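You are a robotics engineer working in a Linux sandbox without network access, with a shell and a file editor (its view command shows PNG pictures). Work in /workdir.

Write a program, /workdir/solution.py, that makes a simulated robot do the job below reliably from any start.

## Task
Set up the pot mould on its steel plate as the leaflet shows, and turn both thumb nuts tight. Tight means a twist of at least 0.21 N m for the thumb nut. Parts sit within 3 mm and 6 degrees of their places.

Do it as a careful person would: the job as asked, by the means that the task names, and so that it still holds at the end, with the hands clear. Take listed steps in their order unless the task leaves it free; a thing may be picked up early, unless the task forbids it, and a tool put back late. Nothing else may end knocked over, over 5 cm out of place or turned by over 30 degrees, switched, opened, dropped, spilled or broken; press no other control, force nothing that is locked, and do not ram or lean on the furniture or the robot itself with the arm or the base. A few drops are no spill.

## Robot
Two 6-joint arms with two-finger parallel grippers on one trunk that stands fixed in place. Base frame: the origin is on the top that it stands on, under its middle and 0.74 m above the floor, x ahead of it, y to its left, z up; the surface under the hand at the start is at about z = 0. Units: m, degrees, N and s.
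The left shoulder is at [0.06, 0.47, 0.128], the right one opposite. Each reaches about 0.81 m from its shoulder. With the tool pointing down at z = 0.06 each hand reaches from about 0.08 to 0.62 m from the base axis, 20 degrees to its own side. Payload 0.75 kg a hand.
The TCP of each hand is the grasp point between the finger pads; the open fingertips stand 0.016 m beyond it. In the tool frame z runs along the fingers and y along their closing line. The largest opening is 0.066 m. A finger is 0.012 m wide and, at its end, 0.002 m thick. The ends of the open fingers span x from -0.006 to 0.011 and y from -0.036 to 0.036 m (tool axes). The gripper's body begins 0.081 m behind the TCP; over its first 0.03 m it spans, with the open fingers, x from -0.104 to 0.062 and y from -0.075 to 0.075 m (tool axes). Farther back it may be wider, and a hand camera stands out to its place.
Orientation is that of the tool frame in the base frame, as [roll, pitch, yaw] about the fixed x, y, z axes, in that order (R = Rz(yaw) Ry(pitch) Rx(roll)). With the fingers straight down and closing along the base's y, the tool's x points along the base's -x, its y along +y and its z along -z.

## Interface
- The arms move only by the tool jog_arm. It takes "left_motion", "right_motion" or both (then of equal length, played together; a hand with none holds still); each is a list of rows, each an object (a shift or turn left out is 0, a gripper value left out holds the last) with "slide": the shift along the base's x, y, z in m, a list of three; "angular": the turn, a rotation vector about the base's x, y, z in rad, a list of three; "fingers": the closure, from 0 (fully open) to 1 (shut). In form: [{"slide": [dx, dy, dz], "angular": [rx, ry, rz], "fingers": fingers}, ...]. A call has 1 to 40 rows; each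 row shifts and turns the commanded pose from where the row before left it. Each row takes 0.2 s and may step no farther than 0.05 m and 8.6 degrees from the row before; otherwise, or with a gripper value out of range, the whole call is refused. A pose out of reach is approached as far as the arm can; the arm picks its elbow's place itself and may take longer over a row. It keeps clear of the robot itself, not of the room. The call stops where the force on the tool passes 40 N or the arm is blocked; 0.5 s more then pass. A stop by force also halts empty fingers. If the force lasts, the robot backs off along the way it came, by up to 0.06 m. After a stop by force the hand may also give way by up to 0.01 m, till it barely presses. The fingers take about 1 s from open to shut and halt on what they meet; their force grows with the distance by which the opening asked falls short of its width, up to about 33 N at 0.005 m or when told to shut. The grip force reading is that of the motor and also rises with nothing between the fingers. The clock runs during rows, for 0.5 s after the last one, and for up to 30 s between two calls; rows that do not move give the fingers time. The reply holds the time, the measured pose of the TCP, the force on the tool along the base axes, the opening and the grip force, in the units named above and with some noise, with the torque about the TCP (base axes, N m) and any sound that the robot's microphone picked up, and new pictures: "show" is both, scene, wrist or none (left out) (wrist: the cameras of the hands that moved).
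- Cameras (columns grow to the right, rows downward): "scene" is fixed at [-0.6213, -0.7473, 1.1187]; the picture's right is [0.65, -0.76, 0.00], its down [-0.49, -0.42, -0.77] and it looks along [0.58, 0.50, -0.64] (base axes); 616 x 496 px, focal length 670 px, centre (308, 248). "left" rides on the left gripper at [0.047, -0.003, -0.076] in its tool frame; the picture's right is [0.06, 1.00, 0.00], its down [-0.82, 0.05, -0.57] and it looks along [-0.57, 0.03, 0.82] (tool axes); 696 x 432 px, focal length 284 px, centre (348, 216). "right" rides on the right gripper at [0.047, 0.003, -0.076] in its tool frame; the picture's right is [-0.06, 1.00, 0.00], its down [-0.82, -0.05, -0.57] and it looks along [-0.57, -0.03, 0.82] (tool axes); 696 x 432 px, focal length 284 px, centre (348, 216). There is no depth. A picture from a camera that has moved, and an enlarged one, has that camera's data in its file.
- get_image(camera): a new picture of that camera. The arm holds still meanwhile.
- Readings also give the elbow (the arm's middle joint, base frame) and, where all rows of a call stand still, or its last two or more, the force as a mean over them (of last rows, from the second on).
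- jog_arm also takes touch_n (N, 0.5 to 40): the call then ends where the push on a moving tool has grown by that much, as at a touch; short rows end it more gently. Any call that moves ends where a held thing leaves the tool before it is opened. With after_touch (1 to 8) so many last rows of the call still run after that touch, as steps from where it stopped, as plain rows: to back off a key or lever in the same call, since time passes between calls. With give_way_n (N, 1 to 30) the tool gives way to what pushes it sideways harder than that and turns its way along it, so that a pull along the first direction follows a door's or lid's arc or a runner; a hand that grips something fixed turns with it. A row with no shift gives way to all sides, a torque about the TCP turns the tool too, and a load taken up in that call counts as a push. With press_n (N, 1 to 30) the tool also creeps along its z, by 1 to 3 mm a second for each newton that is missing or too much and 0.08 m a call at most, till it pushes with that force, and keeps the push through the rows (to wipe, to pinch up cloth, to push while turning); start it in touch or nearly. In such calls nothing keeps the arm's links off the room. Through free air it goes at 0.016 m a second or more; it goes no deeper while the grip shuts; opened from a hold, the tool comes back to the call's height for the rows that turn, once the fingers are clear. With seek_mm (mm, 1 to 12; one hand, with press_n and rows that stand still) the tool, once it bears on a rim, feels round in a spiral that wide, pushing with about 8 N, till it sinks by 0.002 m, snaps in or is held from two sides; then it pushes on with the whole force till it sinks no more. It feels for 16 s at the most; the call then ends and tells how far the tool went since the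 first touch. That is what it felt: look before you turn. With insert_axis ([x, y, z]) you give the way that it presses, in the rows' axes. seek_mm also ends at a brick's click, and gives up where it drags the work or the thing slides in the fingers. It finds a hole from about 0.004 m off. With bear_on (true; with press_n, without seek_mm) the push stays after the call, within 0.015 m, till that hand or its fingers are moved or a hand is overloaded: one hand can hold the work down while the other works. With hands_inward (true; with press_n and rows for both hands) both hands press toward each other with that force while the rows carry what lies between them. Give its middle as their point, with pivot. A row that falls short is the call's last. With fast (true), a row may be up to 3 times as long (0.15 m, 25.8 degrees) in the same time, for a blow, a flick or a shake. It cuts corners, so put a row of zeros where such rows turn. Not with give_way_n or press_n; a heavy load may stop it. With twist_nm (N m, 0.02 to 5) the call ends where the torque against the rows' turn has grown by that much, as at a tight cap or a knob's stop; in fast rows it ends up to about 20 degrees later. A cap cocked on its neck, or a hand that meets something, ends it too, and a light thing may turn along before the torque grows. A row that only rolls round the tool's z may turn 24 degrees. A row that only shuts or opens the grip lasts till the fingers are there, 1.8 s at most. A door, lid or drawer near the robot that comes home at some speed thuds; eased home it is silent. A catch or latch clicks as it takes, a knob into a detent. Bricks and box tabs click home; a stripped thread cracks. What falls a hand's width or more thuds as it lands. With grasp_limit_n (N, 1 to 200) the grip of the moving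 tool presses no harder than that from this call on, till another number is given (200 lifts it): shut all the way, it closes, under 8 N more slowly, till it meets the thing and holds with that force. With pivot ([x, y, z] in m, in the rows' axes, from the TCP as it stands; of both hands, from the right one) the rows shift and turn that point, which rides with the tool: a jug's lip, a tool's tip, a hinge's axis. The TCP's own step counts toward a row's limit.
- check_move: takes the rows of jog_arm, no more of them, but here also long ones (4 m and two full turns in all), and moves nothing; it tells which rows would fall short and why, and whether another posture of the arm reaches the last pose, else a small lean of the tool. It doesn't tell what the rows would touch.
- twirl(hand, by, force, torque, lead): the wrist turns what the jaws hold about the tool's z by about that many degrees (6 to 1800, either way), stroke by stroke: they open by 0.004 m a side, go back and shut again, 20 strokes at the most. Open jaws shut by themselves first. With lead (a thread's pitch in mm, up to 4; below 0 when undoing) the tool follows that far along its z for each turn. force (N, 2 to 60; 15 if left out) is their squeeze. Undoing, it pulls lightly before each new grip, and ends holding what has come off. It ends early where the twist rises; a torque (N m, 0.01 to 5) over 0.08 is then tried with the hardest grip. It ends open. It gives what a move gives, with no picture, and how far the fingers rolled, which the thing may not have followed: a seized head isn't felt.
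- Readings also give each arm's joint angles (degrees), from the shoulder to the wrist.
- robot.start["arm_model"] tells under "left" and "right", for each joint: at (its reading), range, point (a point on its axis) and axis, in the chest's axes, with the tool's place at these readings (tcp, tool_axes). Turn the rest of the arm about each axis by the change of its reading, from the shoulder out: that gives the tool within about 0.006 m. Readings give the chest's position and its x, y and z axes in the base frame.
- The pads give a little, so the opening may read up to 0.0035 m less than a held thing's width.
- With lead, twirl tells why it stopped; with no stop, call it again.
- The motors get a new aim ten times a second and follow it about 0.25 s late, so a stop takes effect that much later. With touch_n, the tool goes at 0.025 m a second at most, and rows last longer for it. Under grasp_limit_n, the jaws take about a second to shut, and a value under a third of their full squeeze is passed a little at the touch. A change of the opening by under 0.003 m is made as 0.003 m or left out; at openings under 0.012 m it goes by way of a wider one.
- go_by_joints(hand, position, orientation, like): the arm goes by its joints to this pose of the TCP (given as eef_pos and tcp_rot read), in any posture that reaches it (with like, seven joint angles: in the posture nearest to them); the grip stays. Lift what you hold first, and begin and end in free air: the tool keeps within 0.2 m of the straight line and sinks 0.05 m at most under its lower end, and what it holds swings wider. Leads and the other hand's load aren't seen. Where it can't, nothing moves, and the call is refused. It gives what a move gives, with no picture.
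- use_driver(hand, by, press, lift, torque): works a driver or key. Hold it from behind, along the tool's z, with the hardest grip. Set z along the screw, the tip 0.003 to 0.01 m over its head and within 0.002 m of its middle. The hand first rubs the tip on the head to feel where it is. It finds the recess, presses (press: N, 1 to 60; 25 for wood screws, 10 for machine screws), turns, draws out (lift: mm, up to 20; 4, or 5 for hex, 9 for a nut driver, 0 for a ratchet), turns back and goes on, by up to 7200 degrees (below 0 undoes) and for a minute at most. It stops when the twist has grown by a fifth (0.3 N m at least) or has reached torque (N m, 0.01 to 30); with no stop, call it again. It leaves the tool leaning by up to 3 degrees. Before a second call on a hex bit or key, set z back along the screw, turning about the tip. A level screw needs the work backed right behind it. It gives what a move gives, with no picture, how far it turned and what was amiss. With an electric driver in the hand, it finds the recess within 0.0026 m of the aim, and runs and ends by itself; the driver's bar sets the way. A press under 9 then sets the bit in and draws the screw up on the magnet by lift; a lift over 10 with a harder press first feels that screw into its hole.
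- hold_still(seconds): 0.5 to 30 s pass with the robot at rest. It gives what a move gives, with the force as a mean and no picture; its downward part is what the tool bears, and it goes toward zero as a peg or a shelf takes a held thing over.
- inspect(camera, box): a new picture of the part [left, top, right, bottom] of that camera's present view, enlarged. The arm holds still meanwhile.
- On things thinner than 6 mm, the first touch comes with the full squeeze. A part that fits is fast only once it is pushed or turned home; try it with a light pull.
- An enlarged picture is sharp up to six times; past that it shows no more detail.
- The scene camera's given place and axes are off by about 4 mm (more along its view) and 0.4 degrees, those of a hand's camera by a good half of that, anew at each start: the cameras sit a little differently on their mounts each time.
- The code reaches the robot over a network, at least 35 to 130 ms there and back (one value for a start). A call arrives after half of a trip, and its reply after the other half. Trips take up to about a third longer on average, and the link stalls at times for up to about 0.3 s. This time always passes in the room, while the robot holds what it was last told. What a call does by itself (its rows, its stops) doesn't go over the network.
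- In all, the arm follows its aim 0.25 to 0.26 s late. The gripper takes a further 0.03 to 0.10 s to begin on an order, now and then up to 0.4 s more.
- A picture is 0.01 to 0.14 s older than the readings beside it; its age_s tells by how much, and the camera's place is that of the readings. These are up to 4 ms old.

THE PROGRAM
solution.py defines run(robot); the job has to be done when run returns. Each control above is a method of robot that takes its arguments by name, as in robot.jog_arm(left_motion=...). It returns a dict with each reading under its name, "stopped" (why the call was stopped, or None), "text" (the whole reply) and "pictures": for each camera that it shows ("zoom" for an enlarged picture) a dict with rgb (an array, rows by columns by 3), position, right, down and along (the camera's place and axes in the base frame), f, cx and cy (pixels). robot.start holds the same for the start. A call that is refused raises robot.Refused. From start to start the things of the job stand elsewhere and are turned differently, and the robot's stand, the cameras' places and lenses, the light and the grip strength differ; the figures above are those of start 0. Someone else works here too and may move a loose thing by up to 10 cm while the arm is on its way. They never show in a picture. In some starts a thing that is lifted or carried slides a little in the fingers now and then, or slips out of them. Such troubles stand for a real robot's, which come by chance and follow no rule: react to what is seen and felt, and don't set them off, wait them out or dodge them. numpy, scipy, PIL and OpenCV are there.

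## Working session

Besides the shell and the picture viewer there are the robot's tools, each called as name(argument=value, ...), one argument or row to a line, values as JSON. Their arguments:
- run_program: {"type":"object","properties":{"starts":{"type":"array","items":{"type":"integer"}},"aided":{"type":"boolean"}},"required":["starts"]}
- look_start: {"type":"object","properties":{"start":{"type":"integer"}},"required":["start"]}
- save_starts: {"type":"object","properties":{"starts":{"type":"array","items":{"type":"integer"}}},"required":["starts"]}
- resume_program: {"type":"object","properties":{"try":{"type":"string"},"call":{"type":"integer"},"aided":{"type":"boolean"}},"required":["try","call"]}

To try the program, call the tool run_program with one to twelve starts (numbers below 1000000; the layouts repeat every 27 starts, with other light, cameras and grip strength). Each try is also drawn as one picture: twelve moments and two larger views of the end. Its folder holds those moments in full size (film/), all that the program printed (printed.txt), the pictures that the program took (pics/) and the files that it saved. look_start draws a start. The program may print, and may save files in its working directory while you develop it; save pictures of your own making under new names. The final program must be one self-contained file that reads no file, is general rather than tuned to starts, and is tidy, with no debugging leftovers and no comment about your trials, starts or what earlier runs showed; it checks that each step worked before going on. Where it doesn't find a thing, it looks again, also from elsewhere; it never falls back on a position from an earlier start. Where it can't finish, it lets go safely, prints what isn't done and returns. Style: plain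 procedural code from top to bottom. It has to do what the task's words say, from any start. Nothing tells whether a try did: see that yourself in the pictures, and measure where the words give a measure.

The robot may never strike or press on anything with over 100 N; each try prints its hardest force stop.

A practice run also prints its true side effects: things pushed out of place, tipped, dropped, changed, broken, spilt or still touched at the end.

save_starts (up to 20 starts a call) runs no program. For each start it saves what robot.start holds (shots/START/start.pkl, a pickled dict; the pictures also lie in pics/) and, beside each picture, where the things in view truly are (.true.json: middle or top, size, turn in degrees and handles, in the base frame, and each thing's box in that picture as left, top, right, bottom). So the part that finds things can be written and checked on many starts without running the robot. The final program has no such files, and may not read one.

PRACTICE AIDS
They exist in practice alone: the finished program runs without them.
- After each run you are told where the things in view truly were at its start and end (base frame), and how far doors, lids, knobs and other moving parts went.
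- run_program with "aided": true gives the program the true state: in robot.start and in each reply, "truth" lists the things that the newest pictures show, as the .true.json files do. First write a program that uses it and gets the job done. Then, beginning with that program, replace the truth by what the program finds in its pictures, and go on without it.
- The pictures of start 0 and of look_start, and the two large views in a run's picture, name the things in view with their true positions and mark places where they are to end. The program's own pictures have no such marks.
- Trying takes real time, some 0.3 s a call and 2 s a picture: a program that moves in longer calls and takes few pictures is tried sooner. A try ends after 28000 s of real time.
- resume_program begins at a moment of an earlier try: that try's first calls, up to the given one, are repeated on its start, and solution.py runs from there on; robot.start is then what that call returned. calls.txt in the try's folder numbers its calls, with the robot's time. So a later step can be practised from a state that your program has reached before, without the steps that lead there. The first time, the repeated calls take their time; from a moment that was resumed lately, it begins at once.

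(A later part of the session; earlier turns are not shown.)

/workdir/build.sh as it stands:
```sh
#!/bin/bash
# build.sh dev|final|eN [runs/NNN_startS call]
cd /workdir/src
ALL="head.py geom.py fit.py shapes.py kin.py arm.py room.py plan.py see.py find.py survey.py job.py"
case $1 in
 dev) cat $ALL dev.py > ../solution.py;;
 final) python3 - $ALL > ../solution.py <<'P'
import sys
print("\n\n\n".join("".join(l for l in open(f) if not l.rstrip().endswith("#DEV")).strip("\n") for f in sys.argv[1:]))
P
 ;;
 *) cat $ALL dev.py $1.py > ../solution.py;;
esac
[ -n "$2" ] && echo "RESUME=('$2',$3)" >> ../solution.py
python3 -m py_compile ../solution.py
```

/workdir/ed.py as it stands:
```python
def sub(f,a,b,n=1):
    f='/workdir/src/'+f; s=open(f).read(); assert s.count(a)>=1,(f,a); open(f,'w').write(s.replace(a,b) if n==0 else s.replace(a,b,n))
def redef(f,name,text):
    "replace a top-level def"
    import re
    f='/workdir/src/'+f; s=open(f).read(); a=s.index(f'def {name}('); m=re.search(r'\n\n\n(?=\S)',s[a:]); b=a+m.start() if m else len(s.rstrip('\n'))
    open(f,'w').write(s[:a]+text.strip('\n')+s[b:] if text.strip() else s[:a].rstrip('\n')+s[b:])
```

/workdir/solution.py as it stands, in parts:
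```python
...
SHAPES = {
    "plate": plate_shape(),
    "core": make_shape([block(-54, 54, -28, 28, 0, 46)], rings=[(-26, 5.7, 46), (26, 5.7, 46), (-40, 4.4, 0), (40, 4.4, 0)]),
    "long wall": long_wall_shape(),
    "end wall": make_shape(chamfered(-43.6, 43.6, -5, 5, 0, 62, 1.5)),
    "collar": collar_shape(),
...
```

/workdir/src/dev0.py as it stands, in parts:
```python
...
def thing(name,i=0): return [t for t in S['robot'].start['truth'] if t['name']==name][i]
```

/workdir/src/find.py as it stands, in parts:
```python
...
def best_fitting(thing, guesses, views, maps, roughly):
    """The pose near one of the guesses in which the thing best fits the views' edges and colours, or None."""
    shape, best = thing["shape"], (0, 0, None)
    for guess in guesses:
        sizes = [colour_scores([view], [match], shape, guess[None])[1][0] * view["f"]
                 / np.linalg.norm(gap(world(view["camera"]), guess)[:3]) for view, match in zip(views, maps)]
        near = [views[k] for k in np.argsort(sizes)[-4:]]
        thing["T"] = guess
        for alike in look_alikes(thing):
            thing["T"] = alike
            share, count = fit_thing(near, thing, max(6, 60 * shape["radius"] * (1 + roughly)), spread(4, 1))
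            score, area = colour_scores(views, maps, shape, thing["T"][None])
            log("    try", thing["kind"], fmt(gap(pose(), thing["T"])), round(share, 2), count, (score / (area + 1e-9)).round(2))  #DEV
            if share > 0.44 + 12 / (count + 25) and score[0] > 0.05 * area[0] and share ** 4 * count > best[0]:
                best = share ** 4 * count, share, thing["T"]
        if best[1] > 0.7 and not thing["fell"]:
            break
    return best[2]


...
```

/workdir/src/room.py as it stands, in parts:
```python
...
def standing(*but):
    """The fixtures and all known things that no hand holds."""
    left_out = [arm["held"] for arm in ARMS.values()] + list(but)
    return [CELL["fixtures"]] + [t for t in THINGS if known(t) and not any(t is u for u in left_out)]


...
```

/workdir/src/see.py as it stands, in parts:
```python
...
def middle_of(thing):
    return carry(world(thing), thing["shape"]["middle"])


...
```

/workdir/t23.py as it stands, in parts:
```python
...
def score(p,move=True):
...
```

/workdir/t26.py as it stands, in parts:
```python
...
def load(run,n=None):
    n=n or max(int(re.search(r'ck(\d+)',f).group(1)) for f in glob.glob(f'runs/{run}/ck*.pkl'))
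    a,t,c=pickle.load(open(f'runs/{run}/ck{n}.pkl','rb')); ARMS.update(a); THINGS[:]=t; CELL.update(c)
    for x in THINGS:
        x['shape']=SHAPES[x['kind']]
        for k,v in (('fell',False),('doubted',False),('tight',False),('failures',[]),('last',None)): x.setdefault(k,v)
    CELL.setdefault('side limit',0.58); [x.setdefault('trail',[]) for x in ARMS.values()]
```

```bash
cd /workdir && sed -n 128,300p src/job.py
```

```text
        log("  changed", fmt(change), bool(way))  #DEV
        watcher = arm_bodies(other_arm(arm))
        if not way or any(room_at(arm["side"], q, gripper_balls(arm["opening"]), watcher, 0.01) < -0.002 for q in way):
            raise Failed(f"the {part['kind']} has slid too far in the fingers")
    return lifted(place, height) @ grip


def hooked(arm, part, plan):
    """Whether the bar has tipped in the fingers and hangs on one stud. It binds there and can only go on down.

    It then turns back between the pads, so it is taken for level from here on."""
    place = place_for(part, plan)
    holes = carry(inv(place) @ world(part), [(-0.108, 0, 0), (0.108, 0, 0)])
    x, y, z = holes[holes[:, 2].argmin()]
    on_stud = z < ENTRY["bar"] - place[2, 3] - 0.005 and np.hypot(abs(x) - 0.108, y) < 0.003
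    if not (plan["seated"] and part["kind"] == "bar" and on_stud):
        return False
    turns = pose_grid(part["T"], PAD, [0], [0], [0], [0], ranged(20, 0.25), [0])
    part["T"] = turns[(arm["hand"]["T"] @ turns)[:, 2, 2].argmax()]
    log("  HOOKED", (holes * 1e3).round(1))  #DEV
    return True


def line_up(arm, part, plan, height):
    """Hold the part this high over its place, by sight. Tells whether it is still free."""
    loose_aim = (1, 1) if lean_of(plan["end"]) > 1 else (2.5, 2.5)
    allowed = gauge(plan["end"], *(AIM[part["kind"]] if plan["seated"] else loose_aim))
    goal = goal_over(arm, part, plan, height)
    slide(arm, lifted(goal, 0.01), learn=1.0)
    for attempt in range(4):
        if not any(settle(arm, goal, foot_of(part), allowed) for _ in range(2)):
            raise Failed(f"something holds the {arm['side']} arm up")
        if not look_in_hand(arm, part) and plan["seated"]:
            raise Failed(f"the {part['kind']} can't be made out in the fingers")
        if hooked(arm, part, plan):
            return False
        goal = goal_over(arm, part, plan, height)
        miss = sideways_miss(arm, goal, foot_of(part), allowed)
        log("  line up", fmt(gap(pose(), inv(place_for(part, plan)) @ lifted(world(part), -height))), f"miss {miss:.2f}")  #DEV
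        if miss < 1.2 + 0.3 * attempt:
            break
    return True


def enter_seat(arm, part, mouth):
    """Dip the part, lined up, into its seat, whose mouth is at this height. Tells whether its whole foot went in."""
    depth = world(part)[2, 3] - mouth + 0.0048
    for step in (depth, 0.004):
        if not dip_to(arm, lifted(aimed_pose(arm), -step)):
            break
        look_in_hand(arm, part)
        depths = mouth - carry(arm["hand"]["T"], foot_of(part))[:, 2]
        log("  dip", part["kind"], (depths * 1e3).round(1), fmt(gap(pose(), inv(place_for(part, {"seated": True, "end": world(part)})) @ world(part))))  #DEV
        if depths.min() > 0.003:
            return True
        if np.ptp(depths) > 0.003:
            break
    return False


def sits_at(part, place):
    """Whether the part has gone all the way down to this place."""
    off = inv(place) @ world(part)
    aside = np.linalg.norm((carry(off, part["shape"]["middle"]) - part["shape"]["middle"])[:2])
    if part["kind"] == "nut":
        return aside < 0.003 and off[2, 3] < 0.004 and lean_of(off) < 9
    corners = part["shape"]["corners"]
    in_line = part["kind"] == "pin" or abs(yaw_of(off)) < 4
    return aside < 0.0035 and abs(carry(off, corners) - corners)[:, 2].max() < 0.0026 and lean_of(off) < 4 and in_line


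def levelled(part, place):
    """The part's pose with the height and lean of this place."""
    middle = part["shape"]["middle"]
    T = pose(carry(part["T"], middle), turn((0, 0, gap(place, part["T"])[5])) @ place[:3, :3]) @ pose(-middle)
    return lifted(T, place[2, 3] - T[2, 3])


def push_to_rim(arm, wall, place):
    """Move the long wall outward along the floor of the recess, so that the end walls find room."""
    for _ in range(4):
        inward = carry(inv(place) @ arm["hand"]["T"], foot_of(wall))[:, 1].mean()
        log("  inward", round(inward * 1e3, 1))  #DEV
        if inward < 0:
            break
        dip_to(arm, pose(-place[:3, 1] * 0.002) @ aimed_pose(arm))
        look_in_hand(arm, wall)
    ease_off(arm)


def bring_down(arm, part, plan):
    """Lower the part to its place, or in one go to the height from which it slides there."""
    if plan["fall"]:
        if world(part)[2, 3] > plan["end"][2, 3] + plan["fall"] + 0.01:
            dip_to(arm, lifted(place_for(part, plan), plan["fall"] - 0.002) @ inv(part["T"]))
            log("  held at", fmt(gap(pose(), inv(place_for(part, plan)) @ world(part))))  #DEV
        return
    for _ in range(3):
        lower_to(arm, place_for(part, plan) @ inv(part["T"]))
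        ease_off(arm)
        look_in_hand(arm, part)
        log("  held at", fmt(gap(pose(), inv(place_for(part, plan)) @ world(part))))  #DEV
        if world(part)[2, 3] < plan["end"][2, 3] + 0.004:
            break
    if plan["seated"] and part["kind"] == "long wall":
        push_to_rim(arm, part, place_for(part, plan))


def put(arm, part, plan):
    """Carry the part to the plan's end and set it there."""
    kind, posted = part["kind"], other_arm(arm)["aim"]
    rise = ENTRY[kind] - plan["end"][2, 3] if plan["seated"] else 0.0
    go_to(arm, plan["down"][-1])
    if other_arm(arm)["aim"] is not posted:
        post_watcher(arm, part, plan["end"], rise, [plan["down"][0]])
    look_in_hand(arm, part)
    for _ in range(10):
        if not line_up(arm, part, plan, rise + 0.004) or not plan["seated"] or enter_seat(arm, part, ENTRY[kind]):
            break
        slide(arm, lifted(aimed_pose(arm), 0.02), 0.004)
        look_in_hand(arm, part)
    else:
        raise Failed(f"the {kind} doesn't go into its seat")
    bring_down(arm, part, plan)
    end = place_for(part, plan)
    let_go(arm, part, plan["free"], 0.012 * (len(plan["down"]) - 1))
    heights, near = np.arange(0, max(world(part)[2, 3] - end[2, 3], 0) / MM + 3), end[:3, 3]
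    part["T"] = end if plan["seated"] else levelled(part, end)
    level = pose_grid(part["T"], near, ranged(2, 0.5), ranged(2, 0.5), [0], [0], [0], ranged(3, 1))
    askew = pose_grid(part["T"], near, ranged(2, 1), ranged(2, 1), heights, [0], [0], ranged(3, 1.5))
    seen = look_at_work(arm, part, (level, UPRIGHT_SPREAD if lean_of(end) < 1 else spread(2, 2)), (askew, spread(2, 2)))
    log("  RESULT", kind, seen, sits_at(part, end), fmt(gap(pose(), inv(end) @ part["T"])), spy(part, True))  #DEV
    part["fell"] = not seen or lean_of(part["T"]) > 4
    if not seen:
        forget(part)
    elif not plan["seated"]:
        part["T"] = levelled(part, end)


# ---------------------------------------------------------------- turning a nut

NUT_SEAT, NUT_RISE, THREAD_PITCH = 0.086, 0.04, 0.00125
NUT_TWIST = 0.42


def hand_on_nut(nut, heading, tilt, height):
    middle = np.r_[world(nut)[:2, 3], height + (16 + 0.02 * abs(tilt)) * MM]
    return pose(middle) @ spin("z", heading) @ spin("y", tilt) @ spin("x", 180) @ pose((0, 0, -PAD[2]))


def plan_strokes(nut):
    """The hand, its tilt and the range of its headings for turning the nut."""
    bodies, gripper, options = standing(nut), gripper_balls(FULL_OPENING), []
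    for side, tilt in itertools.product(ARMS, TILTS):
        sweep = []
        for heading in range(0, 720, 5):
            low, high = (reachable(side, hand_on_nut(nut, heading, tilt, NUT_SEAT + rise)) for rise in (0, NUT_RISE))
            usable = low is not None and high is not None and room_at(side, low, gripper, bodies) > 0.002
            if sweep and (not usable or abs(low - sweep[-1][1]).max() > 0.5):
                span = sweep[-1][0] - sweep[0][0]
                if span >= 50:
                    cost = (tilt / 25) ** 2 + 2 / (span // 45) + np.mean([strain(q) for _, q in sweep])
                    options.append((cost, side, tilt, sweep[0][0], sweep[-1][0]))
                sweep = []
            if usable:
                sweep.append((heading, low))
    if not options:
        raise Failed("no hand can turn the nut")
    return min(options)[1:]


def look_at_nut(arm, nut):
    guesses = pose_grid(nut["T"], nut["T"][:3, 3], [0], [0], ranged(6, 1), [0], [0], ranged(21, 3))
```

```bash
cd /workdir && cat src/room.py | sed -n 1,80p; grep -n "try long wall\|SURVEY.*long wall\|likely long" runs/063_start175/log.txt | head -20; grep -n "try long wall\|SURVEY.*long wall\|likely long" runs/063_start176/log.txt | head -20; ls shots | head -40
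```

```text
# ---------------------------------------------------------------- keeping clear
# The moving arm is covered by balls (x, y, z, radius), which are tried against the shapes.

LOWEST_JOINTS = np.radians([-165, -90, 42, -115, 14, -166])
HIGHEST_JOINTS = np.radians([165, 63, 160, 115, 119, 166])
LEVERS = np.array([0.55, 0.55, 0.45, 0.22, 0.28, 0.13])
TRAVEL_ROOM, SAG_ROOM = 0.016, 0.018


def balls(xs, ys, zs, radius):
    return np.array([(x, y, z, radius) for x in xs for y in ys for z in zs], float) * MM


UPPER_ARM_BALLS = np.r_[balls([0], [-30, 30], [160, 205, 250, 297], 27), balls([58], [-30, 30], [297], 27)]
FOREARM_BALLS = balls([0], [0], [50, 100, 150, 200, 250, 300], 50)
HAND_BALLS = np.r_[balls([-20, 20], [-58, -20, 20, 58], [-97, -120], 21), balls([0], [0], [-160], 48),
                   balls([-58, -84], [-7, 7], [-99, -127], 25), balls([47], [0], [-90], 21)]
FINGER_BALLS = MM * np.array([(x, y, 15 - d, 1) for d in (0, 7, 14, 22, 31, 42, 56, 75)
                              for x in np.linspace(max(min(-5, -0.39 * d), -30), min(10 + 0.26 * d, 32), 3)
                              for y in (1, min(1 + 0.38 * d, 27))])


def moved_balls(T, some):
    return np.c_[carry(T, some[:, :3]), some[:, 3]]


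def gripper_balls(opening):
    finger = FINGER_BALLS + (0, opening / 2, 0, 0)
    return np.r_[HAND_BALLS, finger, finger * (1, -1, 1, 1)]


def load_balls(shape, in_hand):
    points = np.r_[shape["corners"][::2], shape["points"][::8]]
    return moved_balls(in_hand, np.c_[points, np.zeros(len(points))])


def arm_bodies(arm, q=None):
    """The arm's shapes with its load, as it stands or at these joints."""
    frames = joint_frames(arm["side"], arm["q"] if q is None else q)
    bodies = [arm["hand"], *arm["fingers"].values()] + ([arm["held"]] if arm["held"] else [])
    if q is not None:
        bodies = [node(frames[6] @ inv(arm["hand"]["T"]) @ world(body), body["shape"]) for body in bodies]
    return bodies + [node(frames[1], UPPER_ARM_SHAPE), node(frames[2], FOREARM_SHAPE)]


def standing(*but):
    """The fixtures and all known things that no hand holds."""
    left_out = [arm["held"] for arm in ARMS.values()] + list(but)
    return [CELL["fixtures"]] + [t for t in THINGS if known(t) and not any(t is u for u in left_out)]


def room_between(some, bodies):
    """The least distance of the balls from the bodies, up to 5 cm."""
    least = 0.05
    for body in bodies:
        shape = body["shape"]
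        p = carry(inv(world(body)), some[:, :3])
        near = np.linalg.norm(p - shape["middle"], axis=1) - some[:, 3] < shape["radius"] + least
        if near.any():
            depth = p[near] @ shape["planes"][:, :3].T + shape["planes"][:, 3]
            least = min(least, (np.maximum.reduceat(depth, shape["firsts"], 1).min(1) - some[near, 3]).min())
    return least


def rooms_at(side, q, tool_balls, bodies, spare=0.0):
    """How far the arm keeps from the bodies (less the spare), the table, the room's walls, its waist's axis and itself."""
    frames = joint_frames(side, q)
    upper, tool = moved_balls(frames[1], UPPER_ARM_BALLS), moved_balls(frames[6], tool_balls)
    some = np.r_[upper, moved_balls(frames[2], FOREARM_BALLS), tool]
    table = (some[:, 2] - some[:, 3])[len(upper):] - CELL["floor"]
    walls = np.minimum(CELL["side limit"] - some[:, 1], CELL["back limit"] - some[:, 0]) - some[:, 3]
    wrist_ahead = (frames[3][:2, 3] - SHOULDER[side][:2]) @ frames[0][:2, 0]
    itself = min(room_between(tool, [node(frames[1], UPPER_ARM_SHAPE)]), room_between(tool[tool[:, 3] > 0], [GUARD]))
    things = room_between(some, bodies) - spare
    return np.array([things, 3 * table.min(), walls.min() + TRAVEL_ROOM, wrist_ahead - 0.075, itself])


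def room_at(side, q, tool_balls, bodies, spare=0.0):
    return rooms_at(side, q, tool_balls, bodies, spare).min()

47:[96]    likely long wall [77.3 77.8 59.1 57.5 49.3  2.1  3.   1.1  2.8  2.3  0.7  2.7] [0.97 0.98 0.85 0.78 0.78 0.4  0.74 0.54 1.43 0.98 0.29 1.17]
48:[96]     try long wall 206.2 229.9   0.0 /  0.0  -0.0 -91.8 0.67 683.0 [0.27]
49:[96]     try long wall 207.3 232.7   0.0 / -0.0  -0.0  89.2 0.49 703.0 [0.44]
50:[96]     try long wall 126.3 242.1  -0.0 /  0.0  -0.0 134.4 0.55 527.0 [0.8]
51:[96]     try long wall 127.2 243.1  -0.0 /  0.0   0.0 -45.9 0.66 519.0 [0.57]
52:[96]     try long wall 132.2 238.3   0.0 /  0.0   0.0 -46.2 0.53 523.0 [0.49]
53:[96]     try long wall 133.8 237.8   0.0 /  0.0  -0.0 133.2 0.44 544.0 [0.44]
54:[96]     try long wall 122.6 246.9  -0.0 /  0.0  -0.0 134.3 0.48 522.0 [0.71]
55:[96]     try long wall 122.1 247.6  -0.0 /  0.0   0.0 -45.6 0.56 507.0 [0.66]
56:[96] SURVEY 3 long wall 206.2 229.9   0.0 /  0.0  -0.0 -91.8
57:[96]    likely long wall [58.4 58.4 16.6 15.2  6.8  4.8  4.1  3.7  3.4  2.7  2.5  1.3] [0.79 0.79 0.36 1.04 0.14 0.4  1.17 1.06 1.33 0.86 0.84 0.33]
58:[96]     try long wall 133.5 236.2  -0.0 /  0.0   0.0 -46.3 0.53 528.0 [0.56]
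59:[96]     try long wall 137.3 232.5  -0.0 /  0.0  -0.0 133.7 0.47 556.0 [0.35]
60:[96]     try long wall 206.4 181.6  -0.0 / -0.0   0.0 151.9 0.24 653.0 [-0.01]
61:[96]     try long wall 205.4 181.5   0.0 / -0.0  -0.0 -26.0 0.27 587.0 [-0.27]
62:[96]     try long wall 208.2 236.7   0.0 /  0.0  -0.0 -91.6 0.63 516.0 [-14.39]
63:[96]     try long wall 207.2 235.1   0.0 / -0.0  -0.0  88.3 0.6 560.0 [0.5]
64:[96] SURVEY 3 long wall 207.2 235.1   0.0 / -0.0  -0.0  88.3
132:[253]    likely long wall [118.8 115.4 101.3  98.3 105.2  38.4   2.9   0.    0.    4.    0.5   2.3] [0.77 0.87 0.77 0.88 0.8  0.45 0.03 0.   0.   0.79 1.43 0.05]
133:[253]     try long wall 162.0 204.6  -0.0 /  0.0  -0.0 -46.1 0.47 1359.0 [0.08]
47:[99]    likely long wall [93.  93.1 58.6 58.2 14.4 56.3 30.4 10.7  3.3  6.1  2.   2.4] [1.13 1.13 0.56 0.56 0.63 0.46 0.59 0.21 0.17 0.13 0.07 0.54]
48:[99]     try long wall 220.7 326.7   0.0 /  0.0  -0.0  -3.3 0.65 801.0 [0.67]
49:[99]     try long wall 221.2 334.5  -0.0 / -0.0   0.0 177.0 0.65 776.0 [0.26]
50:[99]     try long wall  76.4 106.4   0.0 /  0.0  -0.0 -167.0 0.47 685.0 [0.38]
51:[99]     try long wall  77.4 105.2  -0.0 /  0.0   0.0  12.6 0.59 728.0 [0.41]
52:[99]     try long wall  89.9 107.0  -0.0 /  0.0  -0.0 -167.1 0.52 776.0 [0.43]
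53:[99]     try long wall  96.4 111.4   0.0 / -0.0   0.0  12.7 0.5 753.0 [0.27]
54:[99]     try long wall  28.7  81.1  -0.0 /  0.0   0.0  43.7 0.29 479.0 [-0.07]
55:[99]     try long wall  22.0  71.5   0.0 / -0.0  -0.0 -126.0 0.27 366.0 [-0.14]
56:[99] SURVEY 3 long wall 221.2 334.5  -0.0 / -0.0   0.0 177.0
57:[99]    likely long wall [69.2 58.6 32.2 21.3 31.4 30.7  3.6  0.7  0.6  1.   0.4  1.3] [0.6  0.56 1.1  0.98 0.57 0.6  0.15 0.09 0.17 0.03 0.05 0.51]
58:[99]     try long wall  90.8 109.0  -0.0 /  0.0   0.0  12.6 0.51 830.0 [0.34]
59:[99]     try long wall  87.4 102.8  -0.0 /  0.0   0.0 -166.6 0.47 830.0 [0.42]
60:[99]     try long wall  78.2 106.3   0.0 /  0.0  -0.0 -166.8 0.46 692.0 [0.4]
61:[99]     try long wall  78.7 105.3  -0.0 /  0.0   0.0  12.7 0.6 732.0 [0.45]
62:[99]     try long wall 237.9 325.9   0.0 /  0.0   0.0  -3.4 0.52 723.0 [0.06]
63:[99]     try long wall 236.8 327.1   0.0 / -0.0  -0.0 176.3 0.48 618.0 [0.]
64:[99]     try long wall  24.8  79.1   0.0 / -0.0   0.0 -148.1 0.3 466.0 [0.12]
65:[99]     try long wall  23.8  79.8  -0.0 /  0.0   0.0  32.6 0.34 493.0 [0.42]
66:[99]     try long wall  29.2  79.3  -0.0 /  0.0   0.0  43.3 0.3 487.0 [0.06]
0
1
10
11
12
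13
14
15
16
17
18
19
2
20
21
22
23
24
25
26
3
4
5
5000
5001
5002
5003
5004
5005
5006
5007
5008
5009
5010
5011
5012
5013
5014
5015
5016
```

```bash
cd /workdir && cat > t55.py <<'E'
import json,glob,numpy as np,itertools,collections
import solution as S
for k in ("long wall","end wall","pin","nut"): print(k,S.SHAPES[k]["radius"])
f=sorted(glob.glob("shots/0/**/*scene*.true.json",recursive=True))
print(f); d=json.load(open(f[0])); print(json.dumps(d)[:1500])
E
python3 t55.py; sed -n 64,70p runs/063_start176/log.txt
```

```text
long wall 0.08431488599292536
end wall 0.05373043830083652
pin 0.03218568964714318
nut 0.02435159132377184
['shots/0/pics/000_scene.true.json']
{"time_s": 0.0, "things": [{"name": "mould plate", "centre": [0.348, -0.043, 0.051], "size": [0.26, 0.16, 0.102], "yaw": -93.0, "tilt": 0, "foot_top_z": [0.0, 0.102], "box": [283, 233, 406, 330]}, {"name": "mould core", "centre": [0.191, -0.24, 0.023], "size": [0.108, 0.056, 0.046], "yaw": -156.0, "tilt": 0, "foot_top_z": [0.0, 0.046], "box": [352, 329, 390, 386]}, {"name": "long wall", "centre": [0.361, 0.443, 0.031], "size": [0.156, 0.016, 0.062], "yaw": -18.0, "tilt": 0, "foot_top_z": [0.0, 0.062], "box": [179, 178, 234, 215]}, {"name": "end wall", "centre": [0.329, 0.305, 0.031], "size": [0.087, 0.01, 0.062], "yaw": -76.0, "tilt": 0, "foot_top_z": [0.0, 0.062], "box": [219, 207, 251, 236]}, {"name": "long wall", "centre": [0.287, 0.311, 0.031], "size": [0.156, 0.016, 0.062], "yaw": -90.0, "tilt": 0, "foot_top_z": [0.0, 0.062], "box": [200, 207, 246, 251]}, {"name": "end wall", "centre": [0.445, 0.169, 0.031], "size": [0.087, 0.01, 0.062], "yaw": -113.0, "tilt": 0, "foot_top_z": [0.0, 0.062], "box": [294, 204, 312, 241]}, {"name": "collar", "centre": [0.541, -0.324, 0.006], "size": [0.173, 0.169, 0.012],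 "yaw": -112.0, "tilt": 0, "foot_top_z": [0.0, 0.012], "box": [454, 263, 531, 327]}, {"name": "clamp bar", "centre": [0.239, 0.263, 0.007], "size": [0.244, 0.026, 0.014], "yaw": 86.0, "tilt": 0, "foot_top_z": [0.0, 0.014], "box": [189, 228, 259, 279]}, {"name": "drain pin", "centre": [0.231, 0.054, 0.03], "size": [0.018, 0.018, 0.06], "yaw": 130.0, "tilt": 0, "foot_top_z": 
[99]     try long wall  24.8  79.1   0.0 / -0.0   0.0 -148.1 0.3 466.0 [0.12]
[99]     try long wall  23.8  79.8  -0.0 /  0.0   0.0  32.6 0.34 493.0 [0.42]
[99]     try long wall  29.2  79.3  -0.0 /  0.0   0.0  43.3 0.3 487.0 [0.06]
[99]     try long wall  25.4  79.0   0.0 / -0.0   0.0 -137.0 0.29 431.0 [-0.14]
[99]     try long wall 225.2 333.0  -0.0 /  0.0   0.0 173.9 0.42 606.0 [-0.03]
[99]     try long wall 224.1 327.5   0.0 /  0.0  -0.0  -3.3 0.62 724.0 [0.32]
[99] SURVEY 3 long wall 224.1 327.5   0.0 /  0.0  -0.0  -3.3
```

```bash
cd /workdir && cat > t55.py <<'E'
import json,glob,numpy as np,itertools,collections
m=collections.defaultdict(list)
for f in glob.glob("shots/*/pics/*scene*.true.json"):
    d=json.load(open(f))["things"]
    for a,b in itertools.combinations(d,2):
        if a["name"]==b["name"]: m[a["name"]].append(np.linalg.norm(np.subtract(a["centre"],b["centre"])))
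for k,v in m.items(): print(k,len(v),np.sort(v)[[0,5,10]].round(3))
E
python3 t55.py; cat src/see.py | sed -n 1,262p | grep -n "def " ; grep -n "def known\|def middle_of\|def forget\|def corners_of" -A6 src/*.py | head -60
```

```text
long wall 107 [0.077 0.086 0.095]
end wall 107 [0.055 0.06  0.066]
drain pin 107 [0.059 0.072 0.095]
thumb nut 106 [0.078 0.105 0.129]
10:def ranged(reach, step):
14:def all_bodies():
18:def middle_of(thing):
22:def corners_of(*things):
26:def snap(name, points=None):
41:def snapshot(view, anchor=None):
49:def fit_mount(arm, views):
61:def sight_plate(arm, view, doubt):
82:def solve_errors():
86:    def unpack(z):
90:    def misfit(z):
105:def sightings_by(arm):
109:def calibrate(arm):
130:def search_near(views, thing, shifts, turns, bodies, lengthwise=None, blur=2):
140:def resting_spread(T):
146:def look_at_part(arm, part):
173:def restore(free):
178:def poses_of(nodes):
182:def mould_match(matched, count):
187:def sight_hand(view, mould, bodies, hand):
206:def sight_mould(views, mould, bodies, hands):
227:def look_at_work(arm, part, *searches):
src/arm.py:72:def forget(thing):
src/arm.py-73-    """Give up the thing's pose, and note where it was last."""
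src/arm.py-74-    thing.update(last=world(thing) if known(thing) else thing["last"], T=None, parent=None, doubted=False, tight=False)
src/arm.py-75-
src/arm.py-76-
src/arm.py-77-def check_hold(arm):
src/arm.py-78-    part = arm["held"]
--
src/fit.py:13:def known(n):
src/fit.py-14-    return n["T"] is not None and (n["parent"] is None or known(n["parent"]))
src/fit.py-15-
src/fit.py-16-
src/fit.py-17-def hangs_on(n, ancestor):
src/fit.py-18-    return n is not None and (n is ancestor or hangs_on(n["parent"], ancestor))
src/fit.py-19-
--
src/see.py:18:def middle_of(thing):
src/see.py-19-    return carry(world(thing), thing["shape"]["middle"])
src/see.py-20-
src/see.py-21-
src/see.py:22:def corners_of(*things):
src/see.py-23-    return np.concatenate([carry(world(thing), thing["shape"]["corners"]) for thing in things])
src/see.py-24-
src/see.py-25-
src/see.py-26-def snap(name, points=None):
src/see.py-27-    """A new view by this camera, enlarged round the points where that is worth it."""
src/see.py-28-    lens = CELL["lenses"][name]
```

```bash
cd /workdir && sed -n 150,262p src/see.py; grep -n "collar" runs/063_start173/log.txt | head -40
```

```text
    hand, before, bodies, radius = arm["hand"], part["T"], all_bodies(), part["shape"]["radius"]
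    views = [snap(arm["side"], corners_of(part) + 0.02 * np.sign(corners_of(part) - middle_of(part)))]
    shifts = (0, -0.04, 0.04, -0.08, 0.08) if radius > 0.05 and lean_of(before) < 2 else (0,)
    read, best = hand["T"], None
    for shift, guess in itertools.product(shifts, look_alikes(part) if lean_of(before) < 2 else [before]):
        hand["T"], part["T"] = read, guess @ pose((shift, 0, 0))
        search_near(views, part, ranged(12, 1), ranged(6, 1.5), bodies, ranged(12 + 120 * radius, 1.5))
        free = [(part, part["T"], resting_spread(part["T"])), (hand, read, HAND_SPREAD)]
        _, (share,), (count,) = fit(views, [part], bodies, free, [2, 1.2, 0.8])
        log("    guess", shift, fmt(gap(before, part["T"])), round(share, 2), count)  #DEV
        if best is None or (share > best[0] + 0.04 and share * count > 0.8 * best[0] * best[1]):
            best = share, count, part["T"], hand["T"]
    share, count, part["T"], hand["T"] = best
    log("  look", part["kind"], fmt(gap(before, part["T"])), "hand", fmt(gap(read, hand["T"])), round(share, 2), count)  #DEV
    keep(views[0], [part], "look")  #DEV
    doubts = len(failed_grips(part, before)) + part["fell"]
    seen = count > 30 and share > max(GOOD_MATCH[part["kind"]] - 0.08 * doubts, 0.5)
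    if seen:
        keep_trim(arm)
    update_arm(arm)
    return seen


def restore(free):
    for n, T, _ in free:
        n["T"] = T


def poses_of(nodes):
    return [(n, n["T"], None) for n in nodes]


def mould_match(matched, count):
    """The matched share of the plate's edge points, or that of the parts on it if it is greater."""
    return max(matched[0] / max(count[0], 1), matched[1:].sum() / (count[1:].sum() + 50))


def sight_hand(view, mould, bodies, hand):
    """Find the hand's pose from the mould in its view. Where the match is poor, also try the hand turned about its wrist."""
    read, results = hand["T"], []
    turns = pose_grid(pose(), carry(read, (0, 0, -WRIST_TO_TCP)), [0], [0], [0], *[ranged(2.1, 0.35)] * 3)
    for searching in (False, True):
        hand["T"] = read
        if searching:
            scores = sum(edge_scores(view, thing, bodies, turns @ world(thing), 2, 60)[0] for thing in mould)
            hand["T"] = inv(turns[scores.argmax()]) @ read
        _, share, count = fit([view], mould, bodies, [(hand, hand["T"], HAND_SPREAD)], [3, 2])
        match = share @ count / (count.sum() + 1)
        results.append(((match - 0.04) * (match > 0.48) if searching else match, hand["T"], share * count, count))
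        if match > 0.78 or count.sum() < 150:
            break
    _, hand["T"], matched, count = max(results, key=lambda result: result[0])
    if len(results) > 1: log("    hand", [(round(r[0], 2), fmt(gap(read, r[1]))) for r in results], count.sum())  #DEV
    return matched, count


def sight_mould(views, mould, bodies, hands):
    """Find the hands' poses from the mould in their views, and the mould's if it has been shifted."""
    plate = mould[0]
    match = mould_match(*np.sum([sight_hand(view, mould, bodies, hand) for view, (hand, _, _) in zip(views, hands)], 0))
    if match > 0.62:
        return
    unshifted = poses_of([plate] + [hand for hand, _, _ in hands])
    restore(hands)
    search_near(views, plate, ranged(36, 3), ranged(12, 1.5), bodies, ranged(99, 3), 4)
    free = hands + [(plate, plate["T"], spread((4, 4, 0.003), (0.003, 0.003, 2)))]
    _, share, count = fit(views, mould, bodies, free, [4, 3, 2])
    shifted = mould_match(share * count, count)
    log("  PLATE", fmt(gap(unshifted[0][1], plate["T"])), round(match, 2), round(shifted, 2))  #DEV
    if shifted < max(match + 0.08, 0.45):
        restore(unshifted)
        if match < 0.35:
            restore(hands)
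            plate["doubted"] = True
            raise Failed("the plate isn't in its place")


def look_at_work(arm, part, *searches):
    """Measure the part and the hand against the mould, with both hands' cameras. Tells whether the part is there.

    A search holds poses to try for the part, in the frame that it hangs on, and six standard deviations.
    A later search counts only if it fits clearly better."""
    watcher, plate, bodies = other_arm(arm), CELL["plate"], all_bodies()
    mould = [plate] + [thing for thing in THINGS if thing["parent"] is plate and thing is not part]
    mould *= int(np.linalg.norm((middle_of(part) - middle_of(plate))[:2]) < 0.125 and not plate["doubted"])
    views = [snap(arm["side"]), snap(watcher["side"], corners_of(part, *mould[:1]))]
    if part["shape"]["radius"] < 0.04:
        around = middle_of(part) + 0.035 * np.r_[np.eye(3), -np.eye(3)]
        views += [snap(arm["side"], around), snap(watcher["side"], around)]
    free = [(a["hand"], a["hand"]["T"], HAND_SPREAD) for a in (arm, watcher)]
    if mould:
        sight_mould(views[:2], mould, bodies, free)
    walls = [thing for thing in mould if thing["kind"] == "long wall" and not thing["doubted"]]
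    free += [(wall, wall["T"], UPRIGHT_SPREAD) for wall in walls if "wall" in part["kind"]]
    start, results = poses_of([part] + [n for n, _, _ in free]), []
    for poses, doubt in searches:
        restore(start)
        frame = world(part) @ inv(part["T"])
        part["T"] = poses[sum(edge_scores(view, part, bodies, frame @ poses, 2, 120)[0] for view in views).argmax()]
        _, share, count = fit(views, [part] + mould, bodies, free + [(part, part["T"], doubt)], [2, 1.2, 0.8])
        results.append((share[0] - 0.05 * len(results), share, count, poses_of(n for n, _, _ in start)))
    _, share, count, poses = max(results, key=lambda result: result[0])
    restore(poses)
    log("  work", part["kind"], fmt(gap(start[0][1], part["T"])), "hand", fmt(gap(free[0][1], arm["hand"]["T"])), np.round([r[1][0] for r in results], 2), share[1:].round(2), count, [fmt(gap(T, n["T"])) for n, T, _ in free[2:]])  #DEV
    for view in views: keep(view, [part] + mould, "work")  #DEV
    for a in (arm, watcher):
        keep_trim(a)
    for wall, matched, shown in zip(mould, share[1:], count[1:]):
        free_standing = part["kind"] in ("long wall", "end wall", "collar") and any(wall is other for other in walls)
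        if free_standing and shown > 150 and matched < (0.32 if arm["held"] else 0.4):
            wall["doubted"] = wall["fell"] = True
            raise Failed("a long wall has fallen over")
    return share[0] > 0.45 and count[0] > 30
29:[97]    likely collar [264.2 264.1   0.  -70.9 -11.1 -71.1 -65.  -72.2  -1.2 -93.4   0.  -61.7] [ 1.04  1.04  0.   -0.45 -1.43 -0.45 -0.35 -0.45 -0.21 -0.49  0.   -0.33]
30:[97]     try collar 435.7 -301.0  -0.0 /  0.0  -0.0 -172.2 0.93 797.0 [0.99]
31:[97] SURVEY 3 collar 435.7 -301.0  -0.0 /  0.0  -0.0 -172.2
255:[422] PLAN collar right seated tilt 0 cost 0.2 grip [83.  0. 13.] [ 0.436 -0.301 -0.   ] [0.273 0.008 0.04 ] [ 0. -0.  1.]
261:[433]   look collar   0.1   0.8   0.0 /  0.1  -0.2   0.3 hand   0.1   0.0  -0.4 / -0.3   0.4  -0.0 0.84 351.0
270:[458]   work collar   0.5  -0.2   0.1 /  0.9  -0.6   0.2 hand   0.4  -1.4  -1.3 /  0.2  -0.1   0.1 [0.85 0.84] [0.95 0.97 0.68 0.46 0.81 0.79] [865. 356. 380. 226. 345. 371. 573.] []
275:[474]   work collar   0.5  -0.0   0.6 /  0.3  -0.2  -0.1 hand   0.2   0.2   0.1 /  0.0   0.0  -0.1 [0.8 0.8] [0.94 0.98 0.86 0.48 0.69 0.89] [884. 271. 396. 273. 167. 407. 242.] []
278:[479]   work collar   0.2   0.0   0.1 / -0.0   0.1  -0.0 hand   0.1  -0.3   0.2 /  0.0  -0.0   0.0 [0.87 0.87] [0.9  0.99 0.9  0.47 0.72 0.87] [750. 263. 379. 268. 174. 413. 356.] []
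279:k80 k81 [479]   dip collar [4.9 4.5 4.6 4.2]  -0.7  -0.5  28.0 /  0.1  -0.1   0.0
281:[489]   work collar   2.5  -0.3  -1.2 / -0.7  -2.4  -0.2 hand   0.1   0.7  -0.7 / -0.1   0.0  -0.0 [0.54 0.6 ] [0.84 0.98 0.71 0.65 0.77 0.79] [308. 443. 438. 311. 345. 452. 542.] []
282:k82 k83 [489]   RESULT collar True False   0.2   2.5  -1.2 /  2.4  -0.7  -0.2 
284:[489] PLAN collar right transfer tilt 0 cost 10.3 grip [  0. -73.  13.] [0.276 0.008 0.038] [ 0.24 -0.24  0.  ] [0. 0. 1.]
287:[518]   look collar   0.2  -2.5   0.4 /  0.2   0.5  -2.0 hand   0.2  -0.0  -4.2 / -0.3  -0.7   0.0 0.71 240.0
294:[546]   work collar   3.5   0.4  15.9 / -1.9  13.6  -0.3 hand   0.0   0.0   0.0 /  0.0   0.0   0.0 [0.24 0.83] [] [173.] []
296:[546] SETBACK the collar has slid too far in the fingers
298:[554]   work collar   1.7  -0.3   5.3 /  0.6   4.3  -0.0 hand   0.0   0.0   0.0 /  0.0   0.0   0.0 [0.48 0.87] [] [167.] []
299:k87 k88 [554] PLAN set down collar [ 0.089 -0.241  0.026] [-0.03 -0.3   0.95]
301:[567]   work collar   0.2  -0.0   0.0 /  0.2   0.1   0.1 hand   0.3  -1.4  -0.1 / -0.2   0.2   0.0 [0.88 0.89] [] [943.] []
305:[579]   work collar  -0.0  -0.1   0.3 /  0.1   0.1  -0.0 hand   0.2   0.5   0.1 / -0.0   0.1  -0.0 [0.86 0.86] [] [1057.] []
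309:[584]   work collar  -0.7   0.1  -1.9 /  0.5  -1.7  -0.1 hand   0.2   0.2  -0.2 / -0.1   0.1  -0.0 [0.81 0.87] [] [1059.] []
311:[592]   work collar   1.8   1.4  -0.9 / -1.0   0.5   1.4 hand  -0.2  -1.0   1.0 /  0.4   0.0   0.3 [0.16 0.16] [] [1197.] []
312:k95 k96 [592]   RESULT collar False False  -0.1   3.8   0.3 / -1.1  -0.7   1.1 
317:[631]    likely collar [ 306.6  293.5   -1.6   -1.5   11.9    9.9  -78.4    8.4 -105.6    0.
319:[631]    likely collar [263.  306.2 261.8   0.    5.4  14.5   4.2 261.9   0.    0.    0.    0. ] [0.95 0.95 0.95 0.   1.26 0.42 1.28 0.91 0.   0.   0.   0.  ]
320:[631]     try collar  87.6 -237.4  16.1 /-14.3  10.1 -44.7 0.48 1148.0 [0.13]
321:[631]     try collar  87.9 -243.8  -0.5 / -0.3   0.4 135.8 0.96 1090.0 [0.89]
322:[631]     try collar  87.8 -243.6  11.7 / 67.7 166.6  -0.5 0.96 1093.0 [0.93]
323:[631]     try collar  87.4 -243.9  11.9 /166.6 -67.5   0.3 0.93 1047.0 [0.83]
324:[631] SURVEY 2 collar  87.8 -243.6  11.7 / 67.7 166.6  -0.5
326:[664]    likely collar [313.1 300.6  11.8   0.    8.  -22.    3.4  -4.4   0.    0.  -14.4   2.7] [ 1.15  1.14  0.1   0.    0.06 -0.17  0.03 -0.04  0.    0.   -0.15  1.12]
327:[664]    likely collar [319.5 295.4 293.  321.3   9.4  15.4   8.2  14.5   9.2  16.4   4.    6. ] [1.17 1.18 1.1  1.18 1.   1.34 1.43 1.36 0.55 0.77 0.53 1.43]
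329:[664] CLOSE collar 0.85 [  87. -243.    6.] [-0. -0. -1.] 
331:[664] PLAN collar right seated tilt 0 cost 0.1 grip [-83.   0.  12.] [ 0.087 -0.243  0.   ] [0.273 0.008 0.04 ] [-0.  0.  1.]
338:[677]   look collar  -0.2   0.6   0.0 / -0.0   0.1   0.1 hand  -0.0   0.1  -0.7 /  0.0  -0.2  -0.0 0.85 306.0
346:[699]   work collar   0.6  -0.1  -0.5 /  0.5  -0.3  -0.1 hand   0.7  -1.0  -1.4 /  0.1  -0.1   0.1 [0.74 0.74] [0.86 0.96 0.46 0.64 0.63 0.84] [995. 519. 372. 229. 228. 379. 661.] []
350:[707]   work collar  -0.1   0.1   0.8 /  0.4  -0.0   0.0 hand  -0.2   0.1   0.2 /  0.1  -0.1  -0.0 [0.79 0.79] [0.79 0.98 0.68 0.67 0.62 0.68] [960. 429. 339. 250. 102. 397. 251.] []
353:[712]   work collar   0.0  -0.0   0.5 /  0.1   0.0   0.0 hand  -0.1  -0.1  -0.1 /  0.1  -0.1   0.1 [0.91 0.91] [0.82 0.98 0.71 0.53 0.56 0.78] [843. 402. 337. 257. 220. 427. 528.] []
354:k106 k107 [712]   dip collar [5.9 5.9 5.7 5.7]   0.4   0.5  26.7 /  0.0  -0.1  -0.2
356:[722]   work collar  -1.0   0.0  -0.0 / -0.0  -0.0  -0.2 hand   0.7  -0.2  -0.7 /  0.1   0.2   0.0 [0.94 0.94] [0.88 0.97 0.63 0.57 0.62 0.84] [502. 558. 418. 289. 375. 451. 722.] []
357:k108 k109 [722]   RESULT collar True True  -0.0   1.0  -0.0 / -0.0  -0.0  -0.2 
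```

```bash
cd /workdir && ls runs/063_start173 | head -20; ls runs/063_start173 | grep -i "k8[0-5]\|_8[0-5]" ; grep -n "def keep" -A14 src/dev0.py src/dev.py
```

```text
calls.txt
ck120.pkl
ck157.pkl
ck195.pkl
ck222.pkl
ck252.pkl
ck269.pkl
ck29.pkl
ck293.pkl
ck322.pkl
ck349.pkl
ck388.pkl
ck43.pkl
ck437.pkl
ck490.pkl
ck537.pkl
ck676.pkl
ck680.pkl
ck691.pkl
ck695.pkl
src/dev.py:8:def keep(view,targets,tag):
src/dev.py-9-    im=np.clip(view['rgb'],0,255).astype(np.uint8).copy(); bodies=all_bodies(); cols=((0,255,0),(255,0,255),(0,255,255),(255,255,0))
src/dev.py-10-    for k,t in enumerate(targets):
src/dev.py-11-        pts,tan=outline(view,t,bodies)
src/dev.py-12-        if len(pts):
src/dev.py-13-            for a in np.round(project(view,carry(world(t),pts))[0]).astype(int): im[a[1],a[0]]=cols[min(k,1)]
src/dev.py-14-    KEPT[0]+=1; cv2.imwrite(f'k{KEPT[0]:03d}_{tag}.png',im[...,::-1]); LOG.write(f'k{KEPT[0]} ')
src/dev.py-15-def spy(part,always=False):
src/dev.py-16-    if part is None or 'truth' not in CELL['robot'].start or not(always or part['kind'] in SPY): return ''
src/dev.py-17-    T=CELL['robot'].get_image(camera='scene')['truth']; m=middle_of(part)
src/dev.py-18-    if not T: return 'TRUE ?'
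src/dev.py-19-    t=min(T,key=lambda t:np.linalg.norm(np.array(t['centre'])-m)+(0 if part['kind'].split()[0] in t['name'] else 1))
src/dev.py-20-    return f"TRUE {t['name']} {t['centre']} yaw {t['yaw']} tilt {t['tilt']} {t['foot_top_z']}"
src/dev.py-21-SPY=()
src/dev.py-22-
```

```bash
cd /workdir && ls runs/063_start173/k08[0-5]*; python3 - <<'E'
import cv2,numpy as np
a=cv2.imread('runs/063_start173/k082_work.png');b=cv2.imread('runs/063_start173/k083_work.png')
print(a.shape,b.shape)
h=max(a.shape[0],b.shape[0]);w=max(a.shape[1],b.shape[1])
o=np.zeros((h*2,w,3),np.uint8);o[:a.shape[0],:a.shape[1]]=a;o[h:h+b.shape[0],:b.shape[1]]=b
cv2.imwrite('v/c173.png',cv2.resize(o,None,fx=1.3,fy=1.3))
E
```

```text
runs/063_start173/k080_work.png
runs/063_start173/k081_work.png
runs/063_start173/k082_work.png
runs/063_start173/k083_work.png
runs/063_start173/k084_look.png
runs/063_start173/k085_work.png
(432, 696, 3) (432, 696, 3)
```

View /workdir/v/c173.png

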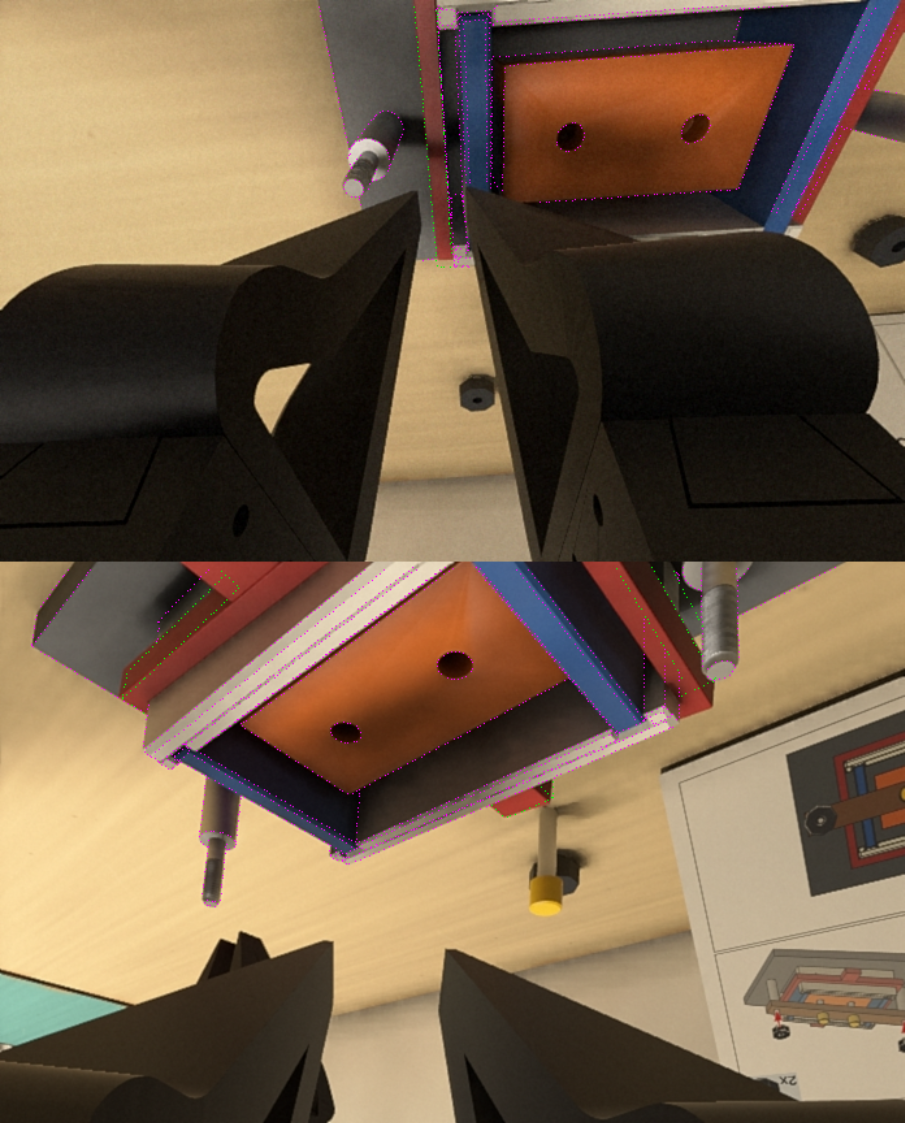

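```bash
cd /workdir && cp -r src src_bak10 && python3 - <<'E'
from ed import *
sub('find.py','''    """The pose near one of the guesses in which the thing best fits the views' edges and colours, or None."""
    shape, best = thing["shape"], (0, 0, None)
''','''    """The pose near one of the guesses in which the thing best fits the views' edges and colours, or None.

    An upright thing doesn't count where its twin is known to stand."""
    shape, best = thing["shape"], (0, 0, None)
    twins = [middle_of(other) for other in standing(thing)[1:] if other["kind"] == thing["kind"] and not thing["fell"]]
''')
sub('find.py','''            if share > 0.44 + 12 / (count + 25) and score[0] > 0.05 * area[0] and share ** 4 * count > best[0]:
''','''            apart = all(np.linalg.norm(middle_of(thing) - twin) > 0.4 * shape["radius"] for twin in twins)
            if apart and share > 0.44 + 12 / (count + 25) and score[0] > 0.05 * area[0] and share ** 4 * count > best[0]:
''')
E
./build.sh final; python3 lint.py; ./build.sh dev
```

```text
unused top: ['run']
```

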